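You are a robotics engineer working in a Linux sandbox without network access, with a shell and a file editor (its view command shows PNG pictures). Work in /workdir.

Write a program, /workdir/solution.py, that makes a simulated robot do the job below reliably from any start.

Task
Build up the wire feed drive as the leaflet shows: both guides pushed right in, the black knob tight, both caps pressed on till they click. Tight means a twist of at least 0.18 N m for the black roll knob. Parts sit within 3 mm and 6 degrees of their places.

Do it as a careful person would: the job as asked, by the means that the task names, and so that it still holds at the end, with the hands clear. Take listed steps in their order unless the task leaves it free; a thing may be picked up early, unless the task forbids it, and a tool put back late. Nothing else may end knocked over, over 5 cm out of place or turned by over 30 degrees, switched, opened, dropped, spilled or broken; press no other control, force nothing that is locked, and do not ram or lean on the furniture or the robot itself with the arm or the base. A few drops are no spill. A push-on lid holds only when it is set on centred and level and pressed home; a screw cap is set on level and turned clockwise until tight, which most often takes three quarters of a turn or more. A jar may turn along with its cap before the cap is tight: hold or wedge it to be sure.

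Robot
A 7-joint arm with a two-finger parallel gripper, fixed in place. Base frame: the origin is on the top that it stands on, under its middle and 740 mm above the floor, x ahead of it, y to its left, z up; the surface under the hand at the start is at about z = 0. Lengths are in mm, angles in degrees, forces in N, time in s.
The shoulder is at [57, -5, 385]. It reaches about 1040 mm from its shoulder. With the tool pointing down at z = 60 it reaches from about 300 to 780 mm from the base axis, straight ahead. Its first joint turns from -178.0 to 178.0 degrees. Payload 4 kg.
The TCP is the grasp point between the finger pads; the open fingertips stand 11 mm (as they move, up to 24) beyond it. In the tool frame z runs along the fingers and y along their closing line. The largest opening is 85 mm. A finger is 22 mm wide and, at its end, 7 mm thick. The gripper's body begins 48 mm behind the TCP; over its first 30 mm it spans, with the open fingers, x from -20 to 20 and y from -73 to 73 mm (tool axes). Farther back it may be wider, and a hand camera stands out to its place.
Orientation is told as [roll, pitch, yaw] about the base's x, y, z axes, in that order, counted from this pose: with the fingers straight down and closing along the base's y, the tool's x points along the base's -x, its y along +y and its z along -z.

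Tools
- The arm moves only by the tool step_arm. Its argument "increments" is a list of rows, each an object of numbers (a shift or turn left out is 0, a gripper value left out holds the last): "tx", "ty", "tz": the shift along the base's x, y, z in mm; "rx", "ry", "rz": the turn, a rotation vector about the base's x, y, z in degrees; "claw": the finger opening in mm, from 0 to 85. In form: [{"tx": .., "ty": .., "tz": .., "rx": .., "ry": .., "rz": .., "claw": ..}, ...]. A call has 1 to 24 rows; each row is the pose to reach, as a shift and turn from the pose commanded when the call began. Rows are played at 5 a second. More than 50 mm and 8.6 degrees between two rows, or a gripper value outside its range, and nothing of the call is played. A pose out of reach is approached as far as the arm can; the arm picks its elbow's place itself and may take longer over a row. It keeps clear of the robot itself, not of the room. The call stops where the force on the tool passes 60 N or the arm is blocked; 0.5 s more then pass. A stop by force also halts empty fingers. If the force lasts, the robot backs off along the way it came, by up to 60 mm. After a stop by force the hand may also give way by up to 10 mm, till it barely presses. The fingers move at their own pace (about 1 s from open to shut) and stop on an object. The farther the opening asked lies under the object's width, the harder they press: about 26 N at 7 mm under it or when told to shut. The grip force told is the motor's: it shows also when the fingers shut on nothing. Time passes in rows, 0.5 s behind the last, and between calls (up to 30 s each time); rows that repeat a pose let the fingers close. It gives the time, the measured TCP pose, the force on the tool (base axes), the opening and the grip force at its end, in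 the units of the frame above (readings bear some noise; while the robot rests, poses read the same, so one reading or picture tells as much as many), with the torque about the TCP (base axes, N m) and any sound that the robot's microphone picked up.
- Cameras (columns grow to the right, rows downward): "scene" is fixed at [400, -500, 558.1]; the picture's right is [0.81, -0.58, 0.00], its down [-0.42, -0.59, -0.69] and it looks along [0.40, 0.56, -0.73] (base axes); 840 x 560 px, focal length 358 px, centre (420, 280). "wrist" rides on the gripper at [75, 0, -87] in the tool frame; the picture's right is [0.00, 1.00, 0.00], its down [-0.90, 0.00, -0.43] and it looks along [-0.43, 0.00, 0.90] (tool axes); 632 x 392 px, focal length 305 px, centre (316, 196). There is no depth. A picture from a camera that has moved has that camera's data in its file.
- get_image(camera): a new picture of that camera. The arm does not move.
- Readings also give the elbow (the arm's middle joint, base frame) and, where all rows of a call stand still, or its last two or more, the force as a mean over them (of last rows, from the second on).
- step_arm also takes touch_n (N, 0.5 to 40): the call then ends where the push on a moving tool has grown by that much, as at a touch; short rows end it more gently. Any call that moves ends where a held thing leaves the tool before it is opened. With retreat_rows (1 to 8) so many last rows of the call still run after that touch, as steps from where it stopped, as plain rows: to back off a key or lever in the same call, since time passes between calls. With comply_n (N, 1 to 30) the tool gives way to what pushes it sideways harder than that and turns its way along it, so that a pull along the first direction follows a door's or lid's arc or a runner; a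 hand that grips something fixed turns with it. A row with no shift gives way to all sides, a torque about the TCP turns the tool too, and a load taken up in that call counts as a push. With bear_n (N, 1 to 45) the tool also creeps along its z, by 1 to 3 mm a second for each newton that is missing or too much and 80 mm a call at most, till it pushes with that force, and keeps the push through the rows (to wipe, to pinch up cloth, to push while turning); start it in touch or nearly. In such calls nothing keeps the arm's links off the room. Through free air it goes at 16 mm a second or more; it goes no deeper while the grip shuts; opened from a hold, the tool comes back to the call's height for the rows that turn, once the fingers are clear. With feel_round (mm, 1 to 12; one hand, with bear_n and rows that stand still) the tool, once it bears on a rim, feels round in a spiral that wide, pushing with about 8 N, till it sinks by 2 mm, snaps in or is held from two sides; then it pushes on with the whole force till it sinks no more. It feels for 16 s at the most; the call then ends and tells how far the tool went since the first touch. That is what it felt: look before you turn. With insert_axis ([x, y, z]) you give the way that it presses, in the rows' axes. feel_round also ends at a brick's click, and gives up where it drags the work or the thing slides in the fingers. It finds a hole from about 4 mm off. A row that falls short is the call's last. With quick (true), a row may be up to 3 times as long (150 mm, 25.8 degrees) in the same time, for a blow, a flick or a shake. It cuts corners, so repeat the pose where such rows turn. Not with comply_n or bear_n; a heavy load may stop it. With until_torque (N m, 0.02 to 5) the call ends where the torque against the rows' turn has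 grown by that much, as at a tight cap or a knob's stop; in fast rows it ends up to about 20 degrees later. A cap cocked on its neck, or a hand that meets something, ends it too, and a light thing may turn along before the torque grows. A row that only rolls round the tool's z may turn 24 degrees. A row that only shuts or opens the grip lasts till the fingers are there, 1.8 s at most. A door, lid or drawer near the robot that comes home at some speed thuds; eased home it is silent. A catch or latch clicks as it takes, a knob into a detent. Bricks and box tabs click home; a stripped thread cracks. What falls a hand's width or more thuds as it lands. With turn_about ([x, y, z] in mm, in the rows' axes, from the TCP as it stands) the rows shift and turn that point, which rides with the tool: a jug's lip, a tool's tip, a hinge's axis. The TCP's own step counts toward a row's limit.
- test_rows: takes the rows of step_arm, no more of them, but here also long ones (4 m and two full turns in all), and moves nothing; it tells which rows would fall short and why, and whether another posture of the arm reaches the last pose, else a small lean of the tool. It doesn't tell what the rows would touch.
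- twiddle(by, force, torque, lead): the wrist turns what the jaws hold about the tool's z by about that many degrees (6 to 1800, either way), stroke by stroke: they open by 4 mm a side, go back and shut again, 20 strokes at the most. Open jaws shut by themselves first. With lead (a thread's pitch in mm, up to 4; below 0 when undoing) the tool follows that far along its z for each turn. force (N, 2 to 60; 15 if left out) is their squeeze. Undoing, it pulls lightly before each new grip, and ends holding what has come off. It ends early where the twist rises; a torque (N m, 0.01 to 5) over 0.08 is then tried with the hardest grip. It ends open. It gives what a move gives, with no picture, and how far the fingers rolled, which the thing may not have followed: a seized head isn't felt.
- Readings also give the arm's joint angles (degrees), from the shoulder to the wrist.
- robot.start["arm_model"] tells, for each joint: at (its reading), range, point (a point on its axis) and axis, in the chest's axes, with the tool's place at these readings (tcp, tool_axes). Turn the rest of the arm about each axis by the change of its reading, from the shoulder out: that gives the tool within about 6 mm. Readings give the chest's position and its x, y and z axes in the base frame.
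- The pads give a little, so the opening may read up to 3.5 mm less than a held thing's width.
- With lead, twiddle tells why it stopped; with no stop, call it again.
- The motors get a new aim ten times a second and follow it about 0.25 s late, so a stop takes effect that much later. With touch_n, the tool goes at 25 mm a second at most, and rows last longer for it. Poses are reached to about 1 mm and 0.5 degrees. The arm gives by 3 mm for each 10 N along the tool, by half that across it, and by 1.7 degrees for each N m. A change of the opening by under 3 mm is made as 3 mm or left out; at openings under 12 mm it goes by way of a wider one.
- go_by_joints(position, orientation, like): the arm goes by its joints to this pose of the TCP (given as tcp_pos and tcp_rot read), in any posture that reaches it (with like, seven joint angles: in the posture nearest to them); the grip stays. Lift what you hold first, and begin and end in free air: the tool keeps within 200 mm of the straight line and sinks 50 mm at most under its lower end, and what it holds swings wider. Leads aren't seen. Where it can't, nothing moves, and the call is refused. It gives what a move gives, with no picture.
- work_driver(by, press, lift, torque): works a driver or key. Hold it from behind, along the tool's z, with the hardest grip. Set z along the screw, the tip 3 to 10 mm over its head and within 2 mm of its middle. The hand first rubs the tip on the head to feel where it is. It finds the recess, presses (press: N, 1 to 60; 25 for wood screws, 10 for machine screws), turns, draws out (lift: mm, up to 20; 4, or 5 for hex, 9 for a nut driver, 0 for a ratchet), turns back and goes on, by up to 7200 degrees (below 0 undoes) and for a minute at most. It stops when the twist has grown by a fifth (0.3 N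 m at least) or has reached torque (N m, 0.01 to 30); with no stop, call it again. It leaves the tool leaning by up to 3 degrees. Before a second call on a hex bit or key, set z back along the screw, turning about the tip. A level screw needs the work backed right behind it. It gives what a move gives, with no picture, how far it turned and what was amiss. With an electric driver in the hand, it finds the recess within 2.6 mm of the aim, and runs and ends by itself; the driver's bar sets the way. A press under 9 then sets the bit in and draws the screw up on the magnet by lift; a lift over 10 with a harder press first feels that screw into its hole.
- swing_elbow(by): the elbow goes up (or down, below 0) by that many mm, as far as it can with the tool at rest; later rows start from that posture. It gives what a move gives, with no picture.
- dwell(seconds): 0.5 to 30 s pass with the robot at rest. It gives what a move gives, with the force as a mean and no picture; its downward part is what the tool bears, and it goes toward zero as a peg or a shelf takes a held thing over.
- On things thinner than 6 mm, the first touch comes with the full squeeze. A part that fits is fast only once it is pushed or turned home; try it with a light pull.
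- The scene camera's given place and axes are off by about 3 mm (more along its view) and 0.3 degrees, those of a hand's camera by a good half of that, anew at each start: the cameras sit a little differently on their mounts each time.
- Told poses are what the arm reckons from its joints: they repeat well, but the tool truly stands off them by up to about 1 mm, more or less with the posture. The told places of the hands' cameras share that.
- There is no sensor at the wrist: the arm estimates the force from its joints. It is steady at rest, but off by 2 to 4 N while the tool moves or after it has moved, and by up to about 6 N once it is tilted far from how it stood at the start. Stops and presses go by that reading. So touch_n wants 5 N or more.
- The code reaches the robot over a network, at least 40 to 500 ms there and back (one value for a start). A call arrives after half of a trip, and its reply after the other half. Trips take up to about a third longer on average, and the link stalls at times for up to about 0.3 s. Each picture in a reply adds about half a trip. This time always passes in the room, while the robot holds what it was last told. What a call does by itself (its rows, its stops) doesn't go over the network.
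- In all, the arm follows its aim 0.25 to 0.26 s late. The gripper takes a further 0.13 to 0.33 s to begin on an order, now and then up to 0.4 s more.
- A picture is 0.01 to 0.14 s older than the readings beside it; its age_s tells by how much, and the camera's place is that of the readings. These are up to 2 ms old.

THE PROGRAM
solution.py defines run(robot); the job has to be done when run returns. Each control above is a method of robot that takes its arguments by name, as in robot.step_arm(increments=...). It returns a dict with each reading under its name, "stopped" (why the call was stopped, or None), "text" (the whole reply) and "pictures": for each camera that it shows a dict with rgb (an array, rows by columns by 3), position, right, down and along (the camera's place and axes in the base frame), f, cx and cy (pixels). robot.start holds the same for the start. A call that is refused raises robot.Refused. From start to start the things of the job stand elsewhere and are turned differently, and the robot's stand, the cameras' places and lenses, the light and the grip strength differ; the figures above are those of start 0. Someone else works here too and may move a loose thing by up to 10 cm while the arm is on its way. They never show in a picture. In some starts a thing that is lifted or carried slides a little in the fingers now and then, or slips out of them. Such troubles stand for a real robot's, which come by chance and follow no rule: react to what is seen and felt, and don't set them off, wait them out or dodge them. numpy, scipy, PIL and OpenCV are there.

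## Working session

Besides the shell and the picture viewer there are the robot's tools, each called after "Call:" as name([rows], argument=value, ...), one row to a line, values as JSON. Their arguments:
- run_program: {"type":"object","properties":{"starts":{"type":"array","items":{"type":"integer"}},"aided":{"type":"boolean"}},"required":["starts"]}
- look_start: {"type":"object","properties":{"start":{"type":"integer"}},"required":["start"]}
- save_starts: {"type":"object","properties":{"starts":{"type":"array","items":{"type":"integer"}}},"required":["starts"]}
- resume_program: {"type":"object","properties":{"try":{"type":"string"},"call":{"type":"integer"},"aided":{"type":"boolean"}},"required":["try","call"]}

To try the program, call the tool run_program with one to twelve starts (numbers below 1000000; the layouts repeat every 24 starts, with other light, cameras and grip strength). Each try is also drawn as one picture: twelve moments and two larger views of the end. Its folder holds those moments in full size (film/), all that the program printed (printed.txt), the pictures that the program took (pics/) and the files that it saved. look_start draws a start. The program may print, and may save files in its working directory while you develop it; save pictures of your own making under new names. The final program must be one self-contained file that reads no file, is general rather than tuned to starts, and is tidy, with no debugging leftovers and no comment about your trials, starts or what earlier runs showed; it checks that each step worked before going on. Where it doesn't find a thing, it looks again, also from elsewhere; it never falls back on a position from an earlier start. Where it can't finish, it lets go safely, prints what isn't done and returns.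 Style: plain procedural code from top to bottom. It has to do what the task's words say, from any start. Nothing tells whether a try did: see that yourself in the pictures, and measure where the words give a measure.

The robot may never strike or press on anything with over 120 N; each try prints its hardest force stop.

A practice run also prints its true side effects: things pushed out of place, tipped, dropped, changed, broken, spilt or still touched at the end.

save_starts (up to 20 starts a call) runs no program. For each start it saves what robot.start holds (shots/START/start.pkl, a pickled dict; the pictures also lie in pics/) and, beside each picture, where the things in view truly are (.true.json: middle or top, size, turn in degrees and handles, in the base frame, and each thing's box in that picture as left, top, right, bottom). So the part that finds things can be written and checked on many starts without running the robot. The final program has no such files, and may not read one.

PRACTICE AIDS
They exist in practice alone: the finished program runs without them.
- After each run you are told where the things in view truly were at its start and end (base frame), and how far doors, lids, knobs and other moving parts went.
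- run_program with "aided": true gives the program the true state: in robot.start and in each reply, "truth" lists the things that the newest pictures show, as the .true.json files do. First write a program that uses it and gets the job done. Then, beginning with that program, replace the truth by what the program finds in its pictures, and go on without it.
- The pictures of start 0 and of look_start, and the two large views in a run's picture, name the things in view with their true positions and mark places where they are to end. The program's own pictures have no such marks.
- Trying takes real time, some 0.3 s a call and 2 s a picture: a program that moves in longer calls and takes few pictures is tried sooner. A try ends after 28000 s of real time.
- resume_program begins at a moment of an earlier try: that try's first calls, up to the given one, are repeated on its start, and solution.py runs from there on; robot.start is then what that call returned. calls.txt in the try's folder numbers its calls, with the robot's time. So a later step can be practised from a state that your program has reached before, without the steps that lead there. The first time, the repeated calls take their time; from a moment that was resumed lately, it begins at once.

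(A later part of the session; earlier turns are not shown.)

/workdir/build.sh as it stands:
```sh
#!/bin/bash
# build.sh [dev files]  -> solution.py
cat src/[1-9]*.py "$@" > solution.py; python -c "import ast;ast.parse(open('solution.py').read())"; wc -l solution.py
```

```bash
cd /workdir && ./build.sh dev/log.py && wc -l src/*.py solution.py && ls runs | tail -20 && cat src/10_model.py src/20_motion.py
```

```text
1493 solution.py
   185 src/10_model.py
   199 src/20_motion.py
   310 src/30_vision.py
   187 src/40_plan.py
   172 src/50_find.py
   349 src/60_job.py
  1493 solution.py
  2895 total
020_start29
020_start31
020_start32
020_start37
020_start38
020_start40
020_start44
021_start40
022_start40
023_start27
023_start32
023_start40
023_start44
024_start27
025_start32
025_start33
025_start35
025_start44
025_start46
025_start47
"""Builds up the wire feed drive as its leaflet shows, guided by the wrist camera.

Lengths are in mm, angles in degrees, poses are 4 x 4 matrices.  The housing's frame has its origin
on the table midway between the two labels, x from the blue to the yellow one, y toward the leaflet.
"""
from functools import lru_cache
from itertools import islice, product
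from types import SimpleNamespace

import cv2
import numpy as np
from numpy.linalg import inv, norm
from scipy import ndimage
from scipy.optimize import least_squares
from scipy.spatial.transform import Rotation

job = SimpleNamespace()  # the robot, and all that has been found out so far


# ---------------------------------------------------------------- geometry

def shift(x=0.0, y=0.0, z=0.0):
    pose = np.eye(4)
    pose[:3, 3] = x, y, z
    return pose


def spin(x=0.0, y=0.0, z=0.0):
    """The pose that turns by this rotation vector."""
    pose = np.eye(4)
    pose[:3, :3] = cv2.Rodrigues(np.radians([x, y, z], dtype=float))[0]
    return pose


def place(pose, points):
    return np.asarray(points, float) @ pose[:3, :3].T + pose[:3, 3]


def turn_between(start, end):
    """The rotation vector, in the base's axes, that leads from one pose to another."""
    return Rotation.from_matrix(end[:3, :3] @ start[:3, :3].T).as_rotvec(degrees=True)


def heading(pose):
    return np.degrees(np.arctan2(pose[1, 0], pose[0, 0]))


def slant(pose):
    """The angle between a pose's z and the vertical."""
    return np.degrees(np.arccos(np.clip(pose[2, 2], -1, 1)))


def wrap(angle, period=360):
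    return (angle + period / 2) % period - period / 2


def box(x0, x1, y0, y1, z0, z1):
    """A solid: its middle, its half sizes and the radius that rounds it in x and y."""
    return ((x0 + x1) / 2, (y0 + y1) / 2, (z0 + z1) / 2, (x1 - x0) / 2, (y1 - y0) / 2, (z1 - z0) / 2, 0)


def post(x, y, radius, z0, z1):
    return (x, y, (z0 + z1) / 2, 0, 0, (z1 - z0) / 2, radius)


def distance(points, solids):
    """How far each point is outside the nearest solid."""
    solids = np.array(solids, float)
    out = np.abs(points[:, None] - solids[:, :3]) - solids[:, 3:6]
    flat = norm(np.maximum(out[..., :2], 0), axis=2) + np.minimum(out[..., :2].max(2), 0) - solids[:, 6]
    up = out[..., 2]
    return (np.hypot(np.maximum(flat, 0), np.maximum(up, 0)) + np.minimum(np.maximum(flat, up), 0)).min(1)


def skin(solid, spacing):
    """Points on the surface of a solid."""
    middle, half, radius = np.array(solid[:3]), np.array(solid[3:6], float), solid[6]
    half[:2] += radius
    ticks = [np.linspace(-1, 1, 1 + int(np.ceil(2 * size / spacing))) for size in half]
    grid = np.array(list(product(*ticks)))
    grid = grid[np.abs(grid).max(1) > 0.999]
    if radius:
        grid[:, :2] /= np.maximum(norm(grid[:, :2], axis=1, keepdims=True), 1)
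    return middle + grid * half


# ---------------------------------------------------------------- the hand and the things

DOWN = np.diag([-1.0, 1.0, -1.0, 1.0])  # the tool with its fingers straight down
FIRST_AXIS = np.array([60.0, 0.0])
STAND = [box(-110, 130, -130, 220, 0, 105), post(-55, 175, 45, 0, 1200)]

HOUSING = [
    box(-82, 92, -52, 50, 54, 62), box(-30, 30, -51, 10, 0, 54), box(-113, -30, -45, 4, 0, 54),
    box(82, 92, -51, 49, 0, 54), box(90, 108, -51, 49, 0, 7), box(-82, -72, 0, 49, 0, 54), box(-102, -80, 10, 49, 0, 7),
    box(-52, -28, -10, 10, 0, 89), box(28, 52, -10, 10, 0, 89),
    post(0, -20.5, 11, 0, 72), post(0, -20.5, 8.5, 0, 84), post(0, -20.5, 3, 0, 96),
    post(-55, 32, 5, 0, 95), post(72, -32, 8, 0, 84), post(72, -32, 4, 0, 103),
]
SURROUNDINGS = [  # the guides' rack, the other job's things and the wall, in the housing's frame
    box(168, 244, -67, 27, 0, 7), box(325, 450, -150, 150, 0, 50), box(450, 900, -150, 150, 0, 170),
    box(-900, 900, 270, 900, 0, 2000),
]
LEAFLET = [box(-215, 215, 0, 150, -80, 300)]  # in the frame of its face, which leans back
GUIDE = [box(-24, 0, -7.5, 7.5, -7.5, 7.5), box(0, 28, -5, 5, -5, 5), box(28, 36, -3.5, 3.5, -3.5, 3.5)]
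SOLIDS = {
    "drive roll": [post(0, 0, 20, 0, 12)],
    "black knob": [post(0, 0, 15, 0, 24)],
    "blue guide": GUIDE,
    "brass guide": GUIDE,
    "pressure arm": [post(0, 0, 11, 0, 24), box(0, 138, -8, 8, 0, 10), post(55, -12, 14, 0, 10),
                     post(55, -16.5, 5, 0, 32), box(116, 138, -8, 8, 0, 39)],
    "red cap": [post(0, 0, 11, 0, 16)],
    "pressure roller": [post(0, 0, 15, 0, 12)],
    "yellow cap": [post(0, 0, 9, 0, 16)],
    "tensioner": [post(0, 0, 9, 0, 20), box(0, 74, -3, 3, 7, 13), box(74, 116, -10, 10, 0, 20)],
}
SEATS = {  # in the leaflet's order
    "drive roll": shift(0, -20.5, 72),
    "black knob": shift(0, -20.5, 84),
    "blue guide": shift(-52, 0, 78),
    "brass guide": shift(52, 0, 78) @ spin(z=180),
    "pressure arm": shift(-55, 32, 62),
    "red cap": shift(-55, 32, 86.5),
    "pressure roller": shift(0, 15.5, 72),
    "yellow cap": shift(0, 15.5, 84.5),
    "tensioner": shift(72, -32, 84) @ spin(z=90),
}
TIPPED = {  # the other ways in which a part can come to lie
    "drive roll": [spin(x=90)], "pressure roller": [spin(x=90)], "tensioner": [spin(x=90)],
    "black knob": [spin(x=90), spin(x=180)], "red cap": [spin(x=90), spin(x=180)], "yellow cap": [spin(x=90), spin(x=180)],
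    "pressure arm": [spin(y=1) @ spin(x=-90), spin(y=12) @ spin(x=90), spin(y=-7) @ spin(x=180)],
}
RACK = {"blue guide": shift(202, 10, 18.2), "brass guide": shift(210, -50, 18.2) @ spin(z=180)}


def fingertip(opening):
    """How far the fingertips stand beyond the TCP."""
    return np.interp(opening, [0, 20, 40, 60, 85], [24.2, 24.3, 22.3, 19.0, 11.0])


def hand_solids(opening):
    """The fingers and the rest of the hand, in the tool's frame."""
    half, tip = opening / 2, fingertip(opening)
    knuckles, links = 65 + opening * 0.12, 53 + opening * 0.25
    fingers, rest = [], [box(-20, 20, -knuckles, knuckles, -90, -49), box(-20, 20, -links, links, -49, -34),
                         box(-31, 31, -38, 38, -100, -78), post(0, 0, 40, -330, -98), box(-55, -30, -17, 17, -120, -82),
                         box(30, 100, -16, 16, -116, -83), box(35, 85, -45, 45, -170, -138)]
    for side in (1, -1):
        fingers.append(box(-11, 11, *sorted((side * half, side * (half + 7))), tip - 38, tip))
        fingers.append(box(-7, 7, *sorted((side * half, side * (half + 13.5))), tip - 46, tip - 6))
        rest.append(box(-20, 20, *sorted((side * half, side * (half + 31))), tip - 70, tip - 44))
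    return fingers, rest


@lru_cache(None)
def hand_points(opening):
    fingers, rest = hand_solids(opening)
    return np.vstack([skin(solid, 3.5) for solid in fingers] + [skin(solid, 14) for solid in rest])


@lru_cache(None)
def part_points(name):
    return np.vstack([skin(solid, 6) for solid in SOLIDS[name]])


def laid(name, pose):
    """A part's pose, raised or lowered so that the part rests on the mat."""
    return shift(z=-place(pose, part_points(name))[:, 2].min()) @ pose


def clearance(points, without=None):
    """The least distance of these points from everything known on the table but the part named."""
    things = [(np.eye(4), STAND)] + [(pose, LEAFLET) for pose in job.leaflets]
    if job.housing is not None:
        things.append((job.housing, SURROUNDINGS))
    least = min(distance(place(inv(pose), points), solids).min() for pose, solids in things)
    low = points[points[:, 2] < 145]
    if len(low) and job.housing is not None:
        things = [(job.housing, HOUSING)]
        things += [(pose, SOLIDS[name]) for name, pose in job.parts.items() if name != without]
        least = min(least, *(distance(place(inv(pose), low), solids).min() for pose, solids in things))
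    return least


# ---------------------------------------------------------------- moving the arm

def forward(joints):
    """The tool's pose at these joint angles, with a point and the direction of each joint's axis."""
    model = job.arm_model
    chain, points, axes = shift(*job.chest), [], []
    for point, axis, angle in zip(np.array(model["point"]), np.array(model["axis"]), joints - model["at"]):
        points.append(place(chain, point))
        axes.append(chain[:3, :3] @ axis)
        chain = chain @ shift(*point) @ spin(*axis * angle) @ shift(*-point)
    tool = shift(*model["tcp"])
    tool[:3, :3] = np.transpose(model["tool_axes"])
    return chain @ tool, np.array(points), np.array(axes)


def bearing(point):
    """The direction in which the arm reaches for a point."""
    return np.degrees(np.arctan2(*(point[:2] - FIRST_AXIS)[::-1]))


def solve(pose, elbow):
    """The joint angles for a pose with the third joint set, or None near a limit or the stand."""
    reach = bearing(place(pose, [0, 0, -310]))
    joints = np.array([reach + 0.5 * elbow, 45, elbow, 85, 0, 50, heading(pose) - reach])
    free = [0, 1, 3, 4, 5, 6]
    for _ in range(30):
        tool, points, axes = forward(joints)
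        miss = np.r_[pose[:3, 3] - tool[:3, 3], 300 * np.radians(turn_between(tool, pose))]
        if norm(miss) < 0.5:
            joints = wrap(joints)
            inside = np.all(np.abs(joints) < [165, 115, 165, 141, 165, 110, 166]) and joints[3] > 20
            links = np.linspace(points[[1, 3]], points[[3, 5]], 6).reshape(-1, 3)
            return joints if inside and distance(links, STAND).min() > 75 else None
        slope = np.r_[np.cross(axes, tool[:3, 3] - points).T, 300 * axes.T][:, free]
        step = np.degrees(slope.T @ np.linalg.solve(slope @ slope.T + 100 * np.eye(6), miss))
        joints[free] += step * min(1, 20 / np.abs(step).max())
    return None


def posture(*poses):
    """The joint angles for the first pose, with an elbow that also suits the others; or None."""
    if any(norm(place(pose, [0, 0, -310]) - [*FIRST_AXIS, 385]) > 730 for pose in poses):
        return None
    for elbow in (0, -25, 25, -50, 50, -70, 70):
        joints = [solve(pose, elbow) for pose in poses]
        if all(each is not None and abs(each[6] - joints[0][6]) < 90 for each in joints):
            return joints[0]
    return None


def note(reply):
    """Keeps the readings of a reply."""
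    job.reply = reply
    job.tool = shift(*reply["tcp_pos"])
    job.tool[:3, :3] = Rotation.from_euler("xyz", reply["tcp_rot"], degrees=True).as_matrix()
    job.tool = job.tool @ DOWN
    job.opening = reply["grip_width"]
    job.clicked = job.clicked or "snap" in str(reply.get("heard"))
    if job.held and ("left the tool" in str(reply.get("stopped")) or job.opening < job.grip.width - 4):
        name, job.held, job.aim = job.held, None, job.tool
        job.lost[name] = place(job.tool @ job.in_hand, [0, 0, 0])
        raise RuntimeError("it slipped out of the fingers")
    return reply


def move(pose, claw=None, step=40, rest=1, **options):
    """Takes the tool straight to a pose, in rows of the given length."""
    way, turn = pose[:3, 3] - job.aim[:3, 3], turn_between(job.aim, pose)
    count = int(np.clip(np.ceil(max(norm(way) / step, norm(turn) / 6)), 1, 24 - rest))
    rows = []
    for share in list(np.arange(1, count + 1) / count) + [1] * rest:
        rows.append(dict(zip(("tx", "ty", "tz", "rx", "ry", "rz"), map(float, np.r_[way, turn] * share))))
        if claw is not None:
            rows[-1]["claw"] = float(claw)
    reply = note(job.robot.step_arm(increments=rows, **options))
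    followed = not reply["stopped"] and "bear_n" not in options and norm(job.tool[:3, 3] - pose[:3, 3]) < 3
    job.aim = pose if followed else job.tool
    return reply


def set_claw(opening):
    move(job.aim, claw=opening, rest=2)


def press(way, force, most):
    """Pushes along a direction, giving way to side loads, up to a force, a distance or a click.

    Tells how far the tool has gone when the load is taken off again.
    """
    start, idle = job.tool, np.array(job.reply["force"])
    for _ in range(30):
        load, gone = job.reply["force"] - idle, job.tool[:3, 3] - start[:3, 3]
        push = -load @ way
        if push > force or gone @ way > most or job.clicked or norm(job.aim[:3, 3] - job.tool[:3, 3]) > 26:
            break
        aside = (load + push * way) / 2.5 - (gone - gone @ way * way) / 2
        aim = spin(*turn_between(job.tool, start)) @ job.aim
        aim[:3, 3] = job.aim[:3, 3] + aside + way * min(4.5, (force + 3 - push) / 2)
        if move(aim, step=2)["stopped"]:
            break
        job.aim = aim
    gone = job.tool[:3, 3] - start[:3, 3]
    move(shift(*gone - way) @ start)
    return gone @ way


def swept_clearance(joints):
    """How free the hand and what it holds are at these joint angles."""
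    points = hand_points(round(job.opening))[::3]
    if job.held:
        points = np.vstack([points, place(job.in_hand, part_points(job.held))])
    points = place(forward(joints)[0], points)
    return min(clearance(points, job.held), points[:, 2].min())


def low_ways(goal, pose):
    """Ways that carry a part low over the mat, if need be round the housing's front, and lift it as late as can be."""
    gap, front = job.tool[:3, 3] - pose[:3, 3], -job.housing[:3, 1]
    far = max(norm(gap[:2]), 1)
    for reach, way in product(np.arange(0, far + 25, 25), (gap * [1, 1, 0] / far, front)):
        foot = shift(*min(reach, far) * way + [0, 0, gap[2]]) @ pose
        low = solve(foot, goal[2])
        if low is not None and swept_clearance(low) > 3:
            lane = [solve(shift(*front * max(125 + place(inv(job.housing), end[:3, 3])[1], 0)) @ end, goal[2])
                    for end in (job.tool, foot)]
            for extra in (0, 15):
                rise = [solve(shift(z=height) @ end, goal[2]) for height, end in ((extra - gap[2], foot), (extra, pose))]
                yield from (lane[skip:] + [low] + rise for skip in (2, 1, 0))


def detours(start, goal, pose):
    """Postures by way of which the arm might get to its goal, the lowest and shortest first."""
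    ends = (job.tool, start), (pose, goal)
    if job.held and pose[2, 3] > job.tool[2, 3] + 40:
        yield from low_ways(goal, pose)
    yield []
    for height in max(job.tool[2, 3], pose[2, 3]) + np.array([0, 25, 60, 110]):
        yield [solve(shift(z=height - end[2, 3]) @ end, joints[2]) for end, joints in ends]
        turn, way = turn_between(job.tool, pose), (pose - job.tool)[:2, 3]
        yield [solve(shift(*job.tool[:2, 3] + share * way, height) @ spin(*share * turn) @ shift(*-job.tool[:3, 3]) @ job.tool,
                     start[2] + share * (goal[2] - start[2])) for share in np.linspace(0, 1, 5)]
    for lift in (7, 14, 22, 32):
        yield [joints + [0, -lift, 0, 0, 0, lift, 0] for joints in (start, goal)]
    exits = [[joints, solve(shift(z=70) @ end, joints[2]), solve(end @ shift(z=-70), joints[2])] for end, joints in ends]
    for (shoulder, elbow), leave, arrive in product(((25, 85), (5, 90)), *exits):
        upright = [np.array([bearing(end[:3, 3]), shoulder, 0, elbow, 0, elbow - shoulder, joints[6]]) for end, joints in ends]
        yield [leave, *upright, arrive]


def leg_is_free(start, end, wanted):
    """Whether the way between two postures is free; a short or upright one may be as tight as its ends."""
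    start, end = np.array(start), np.array(end)
    if norm((forward(start)[0] - forward(end)[0])[:2]) < 5:
        wanted = min(wanted, max(min(swept_clearance(start), swept_clearance(end)) - 3, -3))
    count = 3 + int(np.abs((end - start) * [3, 4, 2, 3, 2, 2, 1]).max() / 6)
    return all(swept_clearance(joints) > wanted for joints in np.linspace(end, start, count))


def route(goal, pose):
    """Postures that lead to the goal through free air."""
    start, is_free = np.array(job.reply["joint angles"], float), lru_cache(None)(leg_is_free)
    ends = min(swept_clearance(start), swept_clearance(goal))
    for wanted in (10, 4, ends - 3) if job.held else (np.clip(ends - 4, 10, 25), 8, ends - 3):
        for stops in detours(start, goal, pose):
            if all(stop is not None for stop in stops):
                way = [start, *stops, goal]
                if all(is_free(tuple(a), tuple(b), wanted) for a, b in zip(way[-2::-1], way[::-1])):
                    return [b for a, b in zip(way, stops) if np.abs(a - b).max() > 0.5 < np.abs(b - goal).max()]
    raise RuntimeError("no free way for the arm")


def swing(joints, pose, halvings=2):
    """One move by the joints, taken in halves if the robot sees no way for the whole."""
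    angles = Rotation.from_matrix((pose @ DOWN)[:3, :3]).as_euler("xyz", degrees=True)
    try:
        reply = note(job.robot.go_by_joints(position=pose[:3, 3].tolist(), orientation=angles.tolist(),
                                            like=joints.tolist()))
    except job.robot.Refused as refusal:
        if not halvings:
            raise RuntimeError(f"the arm refused a move: {refusal}")
        halfway = (joints + job.reply["joint angles"]) / 2
        swing(halfway, forward(halfway)[0], halvings - 1)
        return swing(joints, pose, halvings - 1)
    arrived = norm(job.tool[:3, 3] - pose[:3, 3]) < 3 and norm(turn_between(job.tool, pose)) < 2
    job.aim = pose if arrived else job.tool
    if not arrived:
        raise RuntimeError(f"the arm stopped on its way: {reply['stopped']}")


def travel(pose, *then):
    """Takes the tool to a pose by way of free air, in a posture that suits the poses to follow."""
    goal = posture(pose, *then)
    if goal is None:
        raise RuntimeError("a pose is out of reach")
    for joints in route(goal, pose):
        swing(joints, forward(joints)[0])
    swing(goal, pose)
```

```bash
cd /workdir && cat src/30_vision.py src/40_plan.py
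```

```text
# ---------------------------------------------------------------- how the things look

def lathe(*profile, x=0.0, y=0.0):
    """Points of a body that is round about an upright axis; the profile lists radius and height."""
    turn = np.radians(np.arange(0, 360, 7.5))
    return np.vstack([np.c_[x + r * np.cos(turn), y + r * np.sin(turn), z + 0 * turn] for r, z in profile])


def rod(*profile, z=0.0):
    """The same about a level axis along x."""
    return lathe(*profile)[:, [2, 0, 1]] + [0, 0, z]


def slab(xs, ys, zs):
    return np.array(list(product(xs, ys, zs)), float)


def cap_look(colour, radius):
    return [(colour, lathe((radius, 0), (radius, 13), (radius - 2, 16))), (TOP, lathe((radius - 2, 16))),
            (UNDER, lathe((radius, 0)))]


def guide_look(colour):
    return [(colour, rod((6.5, -24), (7.5, -23), (7.5, -0.3))), (colour, rod((5, 0), (5, 28), (2.3, 35.7)))]


# Each colour is a stretch in the plane of log(red / green) and log(blue / green), counted from the mat's.
COLOURS = {
    "mat": ((-0.04, 0.04), (0.1, -0.16)), "yellow": ((0.22, -0.28), (0.55, -1.4)),
    "plain": ((0.14, 0.32), (0.5, -0.2)), "blue": ((-0.1, 0.6), (-0.45, 0.9)), "red": ((0.68, 0.05), (1.5, -0.3)),
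}
# A look is a list of convex shapes: bodies, each with its colour, and rims that show from one side.
RIMS = TOP, UNDER = "top", "under"
LABELS = [("blue", slab((-49, -31), (-7, 7), [89.7])), ("yellow", slab((31, 49), (-7, 7), [89.7]))]
LOOKS = {
    "drive roll": [("plain", lathe((19.9, 0.8), (19.9, 11.2))), (TOP, lathe((19.8, 11.4))),
                   (TOP, slab((-6.2, 6.2), (-6.2, 6.2), [12]))],
    "black knob": [("even", lathe((11, 7), (14.6, 10.5), (14.6, 23))), ("even", lathe((11, 0), (11, 7))),
                   (TOP, lathe((14.2, 24))), (UNDER, lathe((11, 0)))],
    "blue guide": guide_look("blue"),
    "brass guide": guide_look("yellow"),
    "pressure arm": [("plain", slab((0, 138), (-8, 8), (0, 10))), ("plain", lathe((11, 0), (11, 23))),
                     ("plain", np.r_[lathe((9, 0), (9, 10), x=55, y=-16.5), slab((35, 75), [-8], (0, 10))]),
                     ("plain", slab((116, 138), (-8, 8), (0, 39))),
                     (TOP, lathe((10.8, 23.3))), (TOP, lathe((5.2, 24))), (UNDER, lathe((5.2, 0)))],
    "red cap": cap_look("red", 11),
    "pressure roller": [("plain", lathe((14.9, 0.7), (14.9, 11.3))),
                        *[(TOP, lathe(rim)) for rim in ((5.2, 11.3), (8, 12), (11.8, 12), (14.9, 11.4))]],
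    "yellow cap": cap_look("yellow", 9),
    "tensioner": [("red", rod((9.9, 91.6), (9.9, 115), z=10)), ("plain", rod((7, 73.5), (7, 91), z=10)),
                  ("plain", rod((3, 9), (3, 74), z=10)), ("plain", lathe((9, 0), (9, 20))),
                  (TOP, lathe((9, 20))), (TOP, lathe((4.2, 20)))],
}
BORES = {"black knob": (3.2, 24), "red cap": (3.4, 16), "yellow cap": (3.4, 16)}  # the bore's radius, the part's height


# ---------------------------------------------------------------- pictures

def project(view, points):
    """The pixels at which a view shows these points."""
    rays = place(inv(view.mount @ job.correction), points)
    return rays[..., :2] / np.maximum(rays[..., 2:], 1) * view.focus + view.middle


def sample(image, pixels):
    """An image's values at a grid of pixels; zero outside it."""
    return cv2.remap(image, pixels.astype(np.float32), None, cv2.INTER_LINEAR)


def cover(view, shapes):
    """Which pixels of a view these convex shapes take up."""
    mask = np.zeros(view.hand.shape, np.uint8)
    for points in shapes:
        points = points[place(inv(view.mount), points)[:, 2] > 8]
        if len(points):
            cv2.fillConvexPoly(mask, cv2.convexHull(np.rint(project(view, points) * 8).astype(np.int32)), 1, shift=3)
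    return mask > 0


def camera_pose(picture):
    pose = shift(*picture["position"])
    pose[:3, :3] = Rotation.from_matrix(np.transpose([picture[axis] for axis in ("right", "down", "along")])).as_matrix()
    return pose


def study(picture, tool, opening):
    """A view: a wrist picture with its colours, its edges and what the hand hides in it."""
    rgb = picture["rgb"].astype(np.float32)
    view = SimpleNamespace(mount=job.offset @ camera_pose(picture), tool=tool, hand=np.zeros(rgb.shape[:2], bool),
                           focus=picture["f"], middle=np.array([picture["cx"], picture["cy"]]) - 0.5)
    half, tip = opening / 2, fingertip(opening)
    hand = [slab((-20, 20), (-75, 75), (-90, -52))]
    for side in (1, -1):
        hand.append(slab((-11.5, 11.5), (side * (half + 0.5), side * (half + 8)), (tip - 38, tip + 0.5)))
        hand.append(slab((-9, 9), (side * (half + 4), side * (half + 15)), (tip - 46, tip - 4)))
        hand.append(np.r_[slab((-15, 15), (side * half, side * (half + 29)), (tip - 70, tip - 44)),
                          slab((-12, 12), [side * 70], (-75, -50))])
    view.hand = cover(view, [place(tool, points) for points in hand])

    tone = np.log(cv2.GaussianBlur(rgb, (0, 0), 0.8) + 10)
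    hue = tone[..., [0, 2]] - tone[..., [1]]
    green = (hue[..., 0] < 0) & (hue[..., 1] < -0.12) & ~view.hand
    if green.mean() > 0.1:
        job.mat = np.median(tone[green], axis=0)
    tone -= job.mat
    gaps = []
    for start, end in np.array(list(COLOURS.values())):
        offset, way = tone[..., [0, 2]] - tone[..., [1]] - start, end - start
        gaps.append(norm(offset - np.clip(offset @ way / (way @ way), 0, 1)[..., None] * way, axis=2))
    gaps[0] += 0.5 * np.maximum(tone[..., 1] - 0.2, 0)  # shaded mat and pale yellow differ only in brightness
    gaps[1] += 0.3 * np.clip(-tone[..., 1], 0, 1)
    view.colours = {name: np.argmin(gaps, axis=0) == index for index, name in enumerate(COLOURS)}

    down, across = np.gradient(cv2.GaussianBlur(rgb, (0, 0), 0.7), axis=(0, 1)) / (cv2.GaussianBlur(rgb, (0, 0), 5) + 30)
    view.slopes = np.dstack([(across * across).mean(2), 2 * (across * down).mean(2), (down * down).mean(2)])
    rough = cv2.erode(view.slopes[..., 0] + view.slopes[..., 2], np.ones((2, 2))) > 0.04 ** 2
    view.colours["even"] = view.colours["plain"] & ~rough
    gleam = view.colours["plain"] & (tone[..., 1] > 0.25)  # brass shows white where it mirrors a lamp
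    view.colours["yellow"] = ndimage.binary_dilation(view.colours["yellow"], iterations=5, mask=gleam)
    view.colours["yellow"] = ndimage.binary_closing(view.colours["yellow"], iterations=3)
    view.slopes[ndimage.binary_erosion(view.colours["mat"], iterations=2)] = 0  # edges within the mat are shadows
    return view


def look():
    """Takes a picture with the wrist camera."""
    return study(job.robot.get_image(camera="wrist")["pictures"]["wrist"], job.tool, job.opening)


def fixtures(view):
    """Which pixels of a view the hand and the fixed things take up."""
    shapes = [place(job.housing, skin(solid, 15)) for solid in HOUSING + SURROUNDINGS[:1]]
    return view.hand | cover(view, shapes + [skin(STAND[0], 30)])


# ---------------------------------------------------------------- fitting a look to pictures

def outline(view, shapes, pose):
    """Points on the edges that a look shows in a view, and the way across the edge at each."""
    hulls, eye = [], (inv(pose) @ view.mount)[2, 3]
    for colour, points in shapes:
        if colour in RIMS and (eye > points[0, 2]) != (colour == TOP):
            continue
        pixels = project(view, place(pose, points))
        order = cv2.convexHull(pixels.astype(np.float32), returnPoints=False)[:, 0]
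        order = np.r_[order, order[0]]
        sides = np.diff(pixels[order], axis=0)
        lengths = np.maximum(norm(sides, axis=1), 1e-6)
        hulls.append((colour, points[order], pixels[order], sides[:, ::-1] * [1, -1] / lengths[:, None], lengths))
    found = []
    for colour, points, _, normals, lengths in hulls:
        marks = np.r_[0, np.cumsum(lengths)]
        at = np.linspace(0, marks[-1], int(np.clip(marks[-1] / 2.5, 12, 400)), endpoint=False) + 0.1
        spots = np.transpose([np.interp(at, marks, axis) for axis in points.T])
        across = normals[np.minimum(np.searchsorted(marks, at), len(normals)) - 1]
        beside = project(view, place(pose, spots)) + 1.5 * across
        free = np.ones(len(at), bool)
        for other, _, corners, outward, _ in hulls:
            if colour not in RIMS and other not in RIMS:
                free &= ((beside[:, None] - corners[:-1]) * outward).sum(2).max(1) > 0
        found.append(np.c_[spots, across][free])
    return np.split(np.vstack(found), [3], axis=1)


def steepness(view, pixels, across):
    """How fast the picture changes at these pixels, each row of them in its own direction."""
    weights = np.c_[across[:, 0] ** 2, across[:, 0] * across[:, 1], across[:, 1] ** 2]
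    return np.sqrt(np.maximum(np.einsum("ijk,ik->ij", sample(view.slopes, pixels), weights), 0))


def support(steep):
    return steep ** 2 / (steep ** 2 + 0.05 ** 2)


def shown(hidden, pixels):
    return sample((~hidden).astype(np.float32), pixels[None])[0] > 0.99


def nearest_edges(view, pixels, across):
    """How far across the nearest clear edge is from each pixel, and how clear it is."""
    steps = np.linspace(-3, 3, 25)
    steep = steepness(view, pixels[:, None] + steps[:, None] * across[:, None], across)
    peaks = (steep[:, 1:-1] >= steep[:, :-2]) & (steep[:, 1:-1] > steep[:, 2:])
    best = 1 + np.argmax(peaks * steep[:, 1:-1] * np.exp(-steps[1:-1] ** 2 / 5), axis=1)
    near = np.abs(steps - steps[best, None]) < 1.1
    top = steep[np.arange(len(best)), best]
    mass = near * np.maximum(steep - 0.7 * top[:, None], 0) + 1e-9 * near
    return (mass * steps).sum(1) / mass.sum(1), support(top) * peaks.any(1)


def colour_shares(views, masks, shapes, pose):
    """The share of a look's area that has the look's colours, and the share of its border that hasn't."""
    inner, outer = [], []
    for view, hidden in zip(views, masks):
        bodies = [(view.colours[colour], cover(view, [place(pose, points)])) for colour, points in shapes if colour not in RIMS]
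        inner += [coloured[inside & ~hidden] for coloured, inside in bodies]
        coloured, inside = np.any(bodies, axis=0)
        near, far = (cv2.dilate(inside.astype(np.uint8), np.ones((size, size))) > 0 for size in (5, 11))
        outer.append(~coloured[far & ~near & ~hidden])
    return [sum(map(np.sum, tests)) / max(sum(map(len, tests)), 1) for tests in (inner, outer)]


def fit(views, shapes, pose, leeway, frame=None, on_table=False):
    """Shifts and turns a pose, within the leeway along and about the frame's axes, to suit the views.

    Tells the pose, the share of its edges that are in sight, and how well edges and colours agree.
    """
    if frame is None:
        frame = shift(*place(pose, np.vstack([points for _, points in shapes]).mean(0))) @ spin(z=heading(pose))
    axes = np.diag(np.array(leeway, float))[np.nonzero(leeway)]
    masks = [fixtures(view) if on_table else view.hand for view in views]

    def moved(amounts):
        change = amounts @ axes
        return frame @ shift(*change[:3]) @ spin(*change[3:]) @ inv(frame) @ pose

    def edges(amounts):
        for view, hidden in zip(views, masks):
            spots, across = outline(view, shapes, moved(amounts))
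            pixels = project(view, place(moved(amounts), spots))
            rates = [(project(view, place(moved(amounts + step), spots)) - pixels) * 10 for step in np.eye(len(axes)) / 10]
            yield view, pixels, across, np.stack(rates, axis=2), shown(hidden, pixels)

    amounts = np.zeros(len(axes))
    draws = np.random.default_rng(0).uniform(-1, 1, (3000, len(axes)))
    for width in (1, 0.25):
        total = 0
        for view, pixels, across, rates, seen in edges(amounts):
            if seen.any():
                tried = pixels[seen, None] + np.einsum("ijk,lk->ilj", rates[seen], draws * width)
                total = total + support(steepness(view, tried, across[seen]) / 1.5).sum(0)
        amounts = amounts + width * draws[np.argmax(total * (1 - 0.04 * (draws ** 2).sum(1) * width))]
    for slack in (1.5, 1.0, 0.6, 0.5, 0.5):
        rows = [(*nearest_edges(view, pixels, across), np.einsum("ijk,ij->ik", rates, across), seen)
                for view, pixels, across, rates, seen in edges(amounts)]
        gap, clear, rate, seen = (np.concatenate(column) for column in zip(*rows))
        weight = seen * clear / (1 + (gap / slack) ** 2)
        amounts = amounts + np.linalg.solve(rate.T * weight @ rate + np.eye(len(axes)), rate.T * weight @ gap - amounts)
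    colour, apart = colour_shares(views, masks, shapes, moved(amounts))
    return SimpleNamespace(pose=moved(amounts), seen=seen.mean(), colour=colour, apart=apart,
                           edges=(seen * clear * np.exp(-gap ** 4 / 2)).sum() / max(seen.sum(), 1))


def candidates(view, shapes, rest, turns, area, hidden, ground="mat"):
    """The likeliest places for a look, by its colours and the ground's around them, as (score, pose).

    The area is a frame with ranges in x and y; rest is how the thing lies when not shifted or turned.
    """
    frame, xs, ys = area
    cell = 2.0
    rest = shift(*-place(rest, shapes[0][1].mean(0))[:2]) @ rest
    bodies = [(colour, place(rest, points)) for colour, points in shapes if colour not in RIMS]
    reach = int(max(norm(points[:, :2], axis=1).max() for _, points in bodies) / cell) + 6
    patches = {colour: np.zeros((2 * reach + 1,) * 2, np.uint8) for colour in (ground, *dict(bodies))}
    for colour, points in bodies:
        corners = np.rint((points[:, :2] / cell + reach) * 8).astype(np.int32)
        cv2.fillConvexPoly(patches[colour], cv2.convexHull(corners), 1, shift=3)
    outside = cv2.distanceTransform((sum(patches.values()) == 0).astype(np.uint8), cv2.DIST_L2, 5)
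    patches[ground] = (outside > 0.9) & (outside < 3.6)

    ticks = [np.arange(low - reach * cell, high + reach * cell, cell) for low, high in (xs, ys)]
    grid = np.stack(np.meshgrid(*ticks, [bodies[0][1][:, 2].mean()]), axis=-1)[:, :, 0]
    pixels = project(view, place(frame, grid))
    seen = sample((~hidden).astype(np.float32), pixels)
    maps = {colour: sample((view.colours[colour] & ~hidden).astype(np.float32), pixels) for colour in patches}
    likely = (cv2.blur(maps[bodies[0][0]], (5, 5)) > 0.3) & (cv2.blur(maps[ground], (25, 25)) > 0.03)
    cells = np.flatnonzero(np.pad(likely[reach:-reach, reach:-reach], reach))
    scores = np.ones((len(turns), len(cells)))
    for colour, patch in patches.items():
        spots = np.random.default_rng(0).permutation(np.argwhere(patch)[:, [1, 0, 0]] - reach)[:80]
        for score, turn in zip(scores, turns):
            probes = cells[:, None] + np.rint(place(spin(z=turn), spots)).astype(int) @ [1, seen.shape[1], 0]
            known = 0.1 + 0.9 * seen.take(probes).mean(1)
            score *= maps[colour].take(probes).mean(1) / np.maximum(known, 0.35 if colour == ground else 0.7)
    places, found = grid.reshape(-1, 3)[cells, :2], []
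    while len(found) < 4 and scores.max(initial=0) > 0.2:
        turn, index = np.unravel_index(np.argmax(scores), scores.shape)
        found.append((scores.max(), frame @ shift(*places[index]) @ spin(z=turns[turn]) @ rest))
        scores[np.ix_(np.abs(wrap(np.array(turns) - turns[turn])) < 45, norm(places - places[index], axis=1) < 20)] = 0
    return found


def calibrate(views):
    """Finds the housing's pose and the camera's true place on the hand from views of the labels."""
    centres = np.array([points.mean(0) for _, points in LABELS])
    fits = [fit([view], LABELS, job.housing, (7, 7, 4, 0, 0, 4)) for view in views]
    sights = [(view, project(view, place(found.pose, centres))) for view, found in zip(views, fits)
              if found.seen > 0.8 and found.edges > 0.7]
    if len(sights) < 3:
        return False
    rough = job.housing

    def misses(amounts):
        job.correction = shift(*amounts[:3]) @ spin(*amounts[3:6])
        job.housing = rough @ shift(*amounts[6:8]) @ spin(z=amounts[8])
        gaps = [project(view, place(job.housing, centres)) - pixels for view, pixels in sights]
        return np.r_[np.ravel(gaps) / 0.25, amounts[:3] / 1.5, amounts[3:6] / 0.17]

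    return np.abs(misses(least_squares(misses, np.zeros(9)).x)).max() < 6


def align_frames(views):
    """Removes the fixed shift between the camera's told places and the tool's, from views at several turns."""
    rates = np.vstack([np.c_[view.tool[:3, :3], np.eye(3, 2)] for view in views])
    gaps = np.concatenate([view.mount[:3, 3] - view.tool[:3, 3] for view in views])
    job.camera[:3, 3], stray = np.split(np.linalg.lstsq(rates, gaps, rcond=None)[0], [3])
    job.offset = shift(*-stray)
    job.housing = job.offset @ job.housing


# ---------------------------------------------------------------- choosing views and grips

ANY_TURN = range(0, 360, 15)
# How far the hand may lean, each with how far it is then shifted so that its lowest corner is near the handle.
LEANS = [(side * tilt, side * aside) for side in (1, -1)
         for tilt, aside in ((0, 6), (10, -4), (15, 0), (15, 8), (22, 0), (27, 8), (38, 8), (47, 8))]
HOVER = 55  # how far back from a grip the hand waits and looks
# Where a part can be taken: x, y, the height of the fingertips, the width there, and the hand's turns.
# The first is the one it is fitted by; the others only serve to bring it to a better place.
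HANDLES = {
    "drive roll": [(0, 0, 1.5, 40, ANY_TURN)],
    "black knob": [(0, 0, 10, 30, ANY_TURN)],
    "blue guide": [(-14, 0, tip, 15, (180, 0)) for tip in (-8, -5.8)],
    "brass guide": [(-14, 0, tip, 15, (180, 0)) for tip in (-8, -5.8)],
    "pressure arm": [(0, 0, 12, 22, ANY_TURN), (94, 0, 1.5, 16, (0, 180))],
    "red cap": [(0, 0, 2, 22, ANY_TURN)],
    "pressure roller": [(0, 0, 3, 30, ANY_TURN)],
    "yellow cap": [(0, 0, 2, 18, ANY_TURN)],
    "tensioner": [(30, 0, 5, 6, (0, 180)), (0, 0, 3, 18, ANY_TURN), (0, 0, 14.5, 18, ANY_TURN),
                  (103, 0, 4, 20, (0, 180))],
}
# Where a part can be taken as it lies: x and z of its middle there, and its width when upright and when on its side.
WAISTS = {
    "blue guide": [(-14, 0, 15, 15), (14, 0, 10, 10)], "brass guide": [(-14, 0, 15, 15), (14, 0, 10, 10)],
    "tensioner": [(30, 10, 6, 6), (58, 10, 6, 6), (103, 10, 20, 20)], "pressure arm": [(94, 5, 16, 10), (25, 5, 16, 10)],
    "drive roll": [(0, 6, 40, 12)], "pressure roller": [(0, 6, 30, 12)], "black knob": [(0, 12, 30, 24)],
    "red cap": [(0, 8, 22, 16)], "yellow cap": [(0, 8, 18, 16)],
}
# Where a tipped part is taken to turn it over: x, the heights between which it is that wide, and the hand's turns.
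PIVOTS = {
    "drive roll": (0, 0, 12, 40, ANY_TURN), "pressure roller": (0, 0, 12, 30, ANY_TURN),
    "red cap": (0, 0, 13, 22, ANY_TURN), "yellow cap": (0, 0, 13, 18, ANY_TURN), "black knob": (0, 11, 23, 30, ANY_TURN),
    "pressure arm": (127, 14, 39, 22, (90, 270)), "tensioner": (0, 0, 20, 18, (90, 270)),
}
# The hand's turns at which there is room for it at each seat, and the turn after which a part looks the same.
SEAT_TURNS = {
    "drive roll": ((0, 180, 15, 165, 345, 195, 30, 150, 330, 210), 90),
    "black knob": ((90, 0, 180), 15),
    "blue guide": ((180, 0), 360),
    "brass guide": ((180, 0), 360),
    "pressure arm": ((90, 75, 105), 360),
    "red cap": ((90, 75, 105), 15),
    "pressure roller": ((90,), 15),
    "yellow cap": ((90, 75, 105), 15),
    "tensioner": ((0,), 360),
}


def hand_clearance(pose, opening, without=None):
    """How free the hand is in this pose; all but the fingers has to keep 4 mm farther off."""
    points = place(pose, hand_points(opening))
    fingers = hand_points(opening)[:, 2] > fingertip(opening) - 40
    return min(clearance(points[fingers], without), clearance(points[~fingers], without) - 4)


def headroom(pose, opening):
    """How far the fingers are over the mat; the rest of the hand has to keep 11 mm higher."""
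    points = hand_points(opening)
    return (points @ pose[2, :3] + pose[2, 3] - 11 * (points[:, 2] < fingertip(opening) - 40)).min()


def spares(name, grip):
    """Whether the hand meets the part with its pads alone."""
    return distance(place(grip.pose, hand_points(grip.width)), SOLIDS[name]).min() > -getattr(grip, "overlap", 0.3)


def view_pose(target, reach, turn, lean):
    """A tool pose from which the camera sees a point, as nearly with this turn and lean as can be; or None."""
    across = spin(z=bearing(target))[:3, 1]
    leans = sorted((0, 12, -15, 25, -30, 38, 50), key=lambda each: abs(abs(each) - lean))
    for tilt, extra in product(leans, (0, 180, 90, -90, 45, -45, 135, -135)):
        camera = shift(*target) @ spin(*-tilt * across) @ spin(z=heading(job.housing) + turn + extra) @ DOWN
        pose = camera @ shift(z=-reach) @ inv(job.camera)
        points = place(pose, hand_points(round(job.opening))[::3])
        if min(clearance(points, job.held), points[:, 2].min()) > 30 and posture(pose) is not None:
            return pose
    return None


def plain_grips(name, part):
    """The ways to take a part from above.

    A grip's tier counts the times that the part has to be set down and taken again; rest is how it then lies.
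    """
    turns, symmetry = SEAT_TURNS[name]
    for index, (x, y, tip, width, choices) in enumerate(HANDLES[name]):
        usual = 3.5 if name == "pressure roller" else 0  # this keeps the pads clear of the guides
        for turn, (tilt, aside) in product(choices, [(0, usual)] + LEANS):
            fits = (index == 0 or name in RACK) and tilt == 0 and slant(part) < 1
            fits = fits and any(wrap(turn - each, symmetry) == 0 for each in turns)
            fits = fits and (aside == usual or name in ("drive roll", "black knob", "red cap"))
            rise = (11 * np.sign(tilt) - aside) * np.sin(np.radians(tilt))
            pose = shift(x, y, tip + rise) @ spin(z=turn) @ spin(y=-tilt) @ shift(aside, 0, fingertip(width)) @ DOWN
            yield SimpleNamespace(pose=pose, turn=turn, width=width, tier=int(not fits), rest=laid(name, spin(z=90 - turn)),
                                  cost=index / 2 + 1.5 * (tilt == 0 and aside != usual) + 1.5 * (name in RACK and turn == 0))


def makeshift_grips(name, part):
    """The ways to take a part across its length, however it lies, only to bring it into the open."""
    quarters = round(slant(part) / 90)
    leans = [(0, 0), (10, 0), (-10, 0), (17, 0), (-17, 0), (0, 20), (0, -20), (0, 35), (0, -35)]
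    for (x, z, *widths), turn, (roll, tilt), depth in product(WAISTS[name], (0, 180), leans, (5, 2)):
        width = widths[quarters % 2]
        pose = (shift(*place(part, [x, 0, z])) @ spin(z=heading(part)) @ spin(x=roll) @ spin(z=turn) @ spin(y=tilt)
                @ shift(z=fingertip(width) - depth) @ DOWN)
        rest = laid(name, spin(z=90 - turn - heading(part)) @ shift(*-part[:3, 3]) @ part)
        yield SimpleNamespace(pose=inv(part) @ pose, turn=turn, width=width, tier=1 + quarters, rest=rest,
                              cost=6 / depth, overlap=3 * abs(roll) / 17 + 0.3)


def righting_grips(name, part):
    """The ways to take a tipped part so that a turn about the closing line brings it nearer to upright."""
    x, low, high, width, turns = PIVOTS[name]
    spine = np.linspace((x, 0, low), (x, 0, high), high - low + 1)
    for turn, tilt, side in product(turns, (35, 45, 55, 70, 90, 110, 125, 135, 145, 165), (1, -1)):
        middle = shift(*spine.mean(0)) @ spin(z=turn) @ spin(y=side * tilt)
        if slant(part @ middle) > 58:
            continue
        rests = [(1 + abs(tumble) // 90, laid(name, spin(x=tumble) @ spin(z=90 - turn))) for tumble in (0, 90, -90, 180)]
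        found = []
        for aside, depth in product((0, 4, -4, 8, -8), (8, 5, 2, -1, -4, -7)):
            pose = middle @ shift(aside, 0, fingertip(width) - depth) @ DOWN
            across, _, along = place(inv(pose), spine).T
            hold = ((np.abs(across) < 10) & (along < fingertip(width) - 1)).sum()
            if hold >= 4 and headroom(part @ pose, width) > 0.8:
                found += [SimpleNamespace(pose=pose, turn=turn, width=width, tier=tier, rest=rest, cost=6 / hold)
                          for tier, rest in rests if headroom(rest @ pose, width) > -2.5][:1]
        found.sort(key=lambda grip: (grip.tier, grip.cost))
        yield from islice((grip for grip in found if spares(name, grip)), 1)


def choose_grip(name, part, tiers=4):
    """The best way to take a part that has this pose, or None."""
    grips = [*plain_grips(name, part), *makeshift_grips(name, part)]
    if slant(part) > 25 and name in PIVOTS:
        grips += righting_grips(name, part)
    grips = [grip for grip in grips if grip.tier < tiers and headroom(part @ grip.pose, grip.width) > 0.8]
    for grip in grips:
        grip.cost += 3.5 * grip.tier ** 2 + slant(part @ grip.pose @ DOWN) / 30
    best, enough, wrist = None, 6.0, job.reply["joint angles"][6]
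    for grip in sorted(grips, key=lambda each: each.cost):
        if best and best.worth > enough - grip.cost:
            break
        if not spares(name, grip):
            continue
        pose = part @ grip.pose
        for gap in (7, 3.5):
            grip.opening = round(grip.width + 2 * gap)
            grip.room = min(hand_clearance(pose @ shift(z=-back), grip.opening, name) for back in (0, 25, HOVER))
            if grip.room > 3.5:
                break
        grip.worth = min(grip.room, gap, enough) - grip.cost - 2 * max(0, 1.5 - grip.room)
        joints = posture(pose @ shift(z=-HOVER), pose) if best is None or grip.worth > best.worth else None
        if joints is not None:
            grip.worth -= (abs(joints[6] - wrist) + 3 * abs(joints[2]) + 5 * max(0, 12 - abs(joints[5]))) / 600
            if best is None or grip.worth > best.worth:
                best = grip
    return best


def on_mat(points):
    """Whether the survey showed bare mat at these places."""
    bare = [sample((view.colours["mat"] & ~view.hand).astype(np.float32), project(view, points * [1, 1, 0])[None])[0]
            for view in job.survey]
    return (np.max(bare, axis=0) > 0.5).mean() > 0.95


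def free_spot(name):
    """A pose on the mat at which the held part can be left and then be taken with a better grip."""
    here = place(inv(job.housing) @ job.tool, job.in_hand[:3, 3])
    facing = heading(inv(job.housing) @ job.tool @ spin(z=-90))
    spots = sorted(product(range(-220, 221, 40), range(-120, -270, -35)),
                   key=lambda spot: norm(here[:2] - spot) + 0.8 * norm(np.add(spot, [0, 130])))
    margin = np.vstack([place(job.grip.rest, part_points(name)[::4]) + [x, y, 0] for x, y in product((-15, 15), repeat=2)])
    for room, spot, turn in product((25, 10), spots, (0, 30, -30, 60, -60, 90, -90, 135, -135, 180)):
        frame = job.housing @ shift(*spot) @ spin(z=facing + turn)
        frame[2, 3] = 0
        tool = frame @ job.grip.rest @ inv(job.in_hand)
        if (clearance(place(frame, margin), name) > room and on_mat(place(frame, margin))
                and hand_clearance(tool, round(job.opening) + 14, name) > 6
                and posture(shift(z=30) @ tool, tool, tool @ shift(z=-HOVER)) is not None):
            grip = choose_grip(name, frame @ job.grip.rest, tiers=max(job.grip.tier, 1))
            if grip and grip.room > 3:
                return frame @ job.grip.rest
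    raise RuntimeError("there is no free spot to set it down")
```

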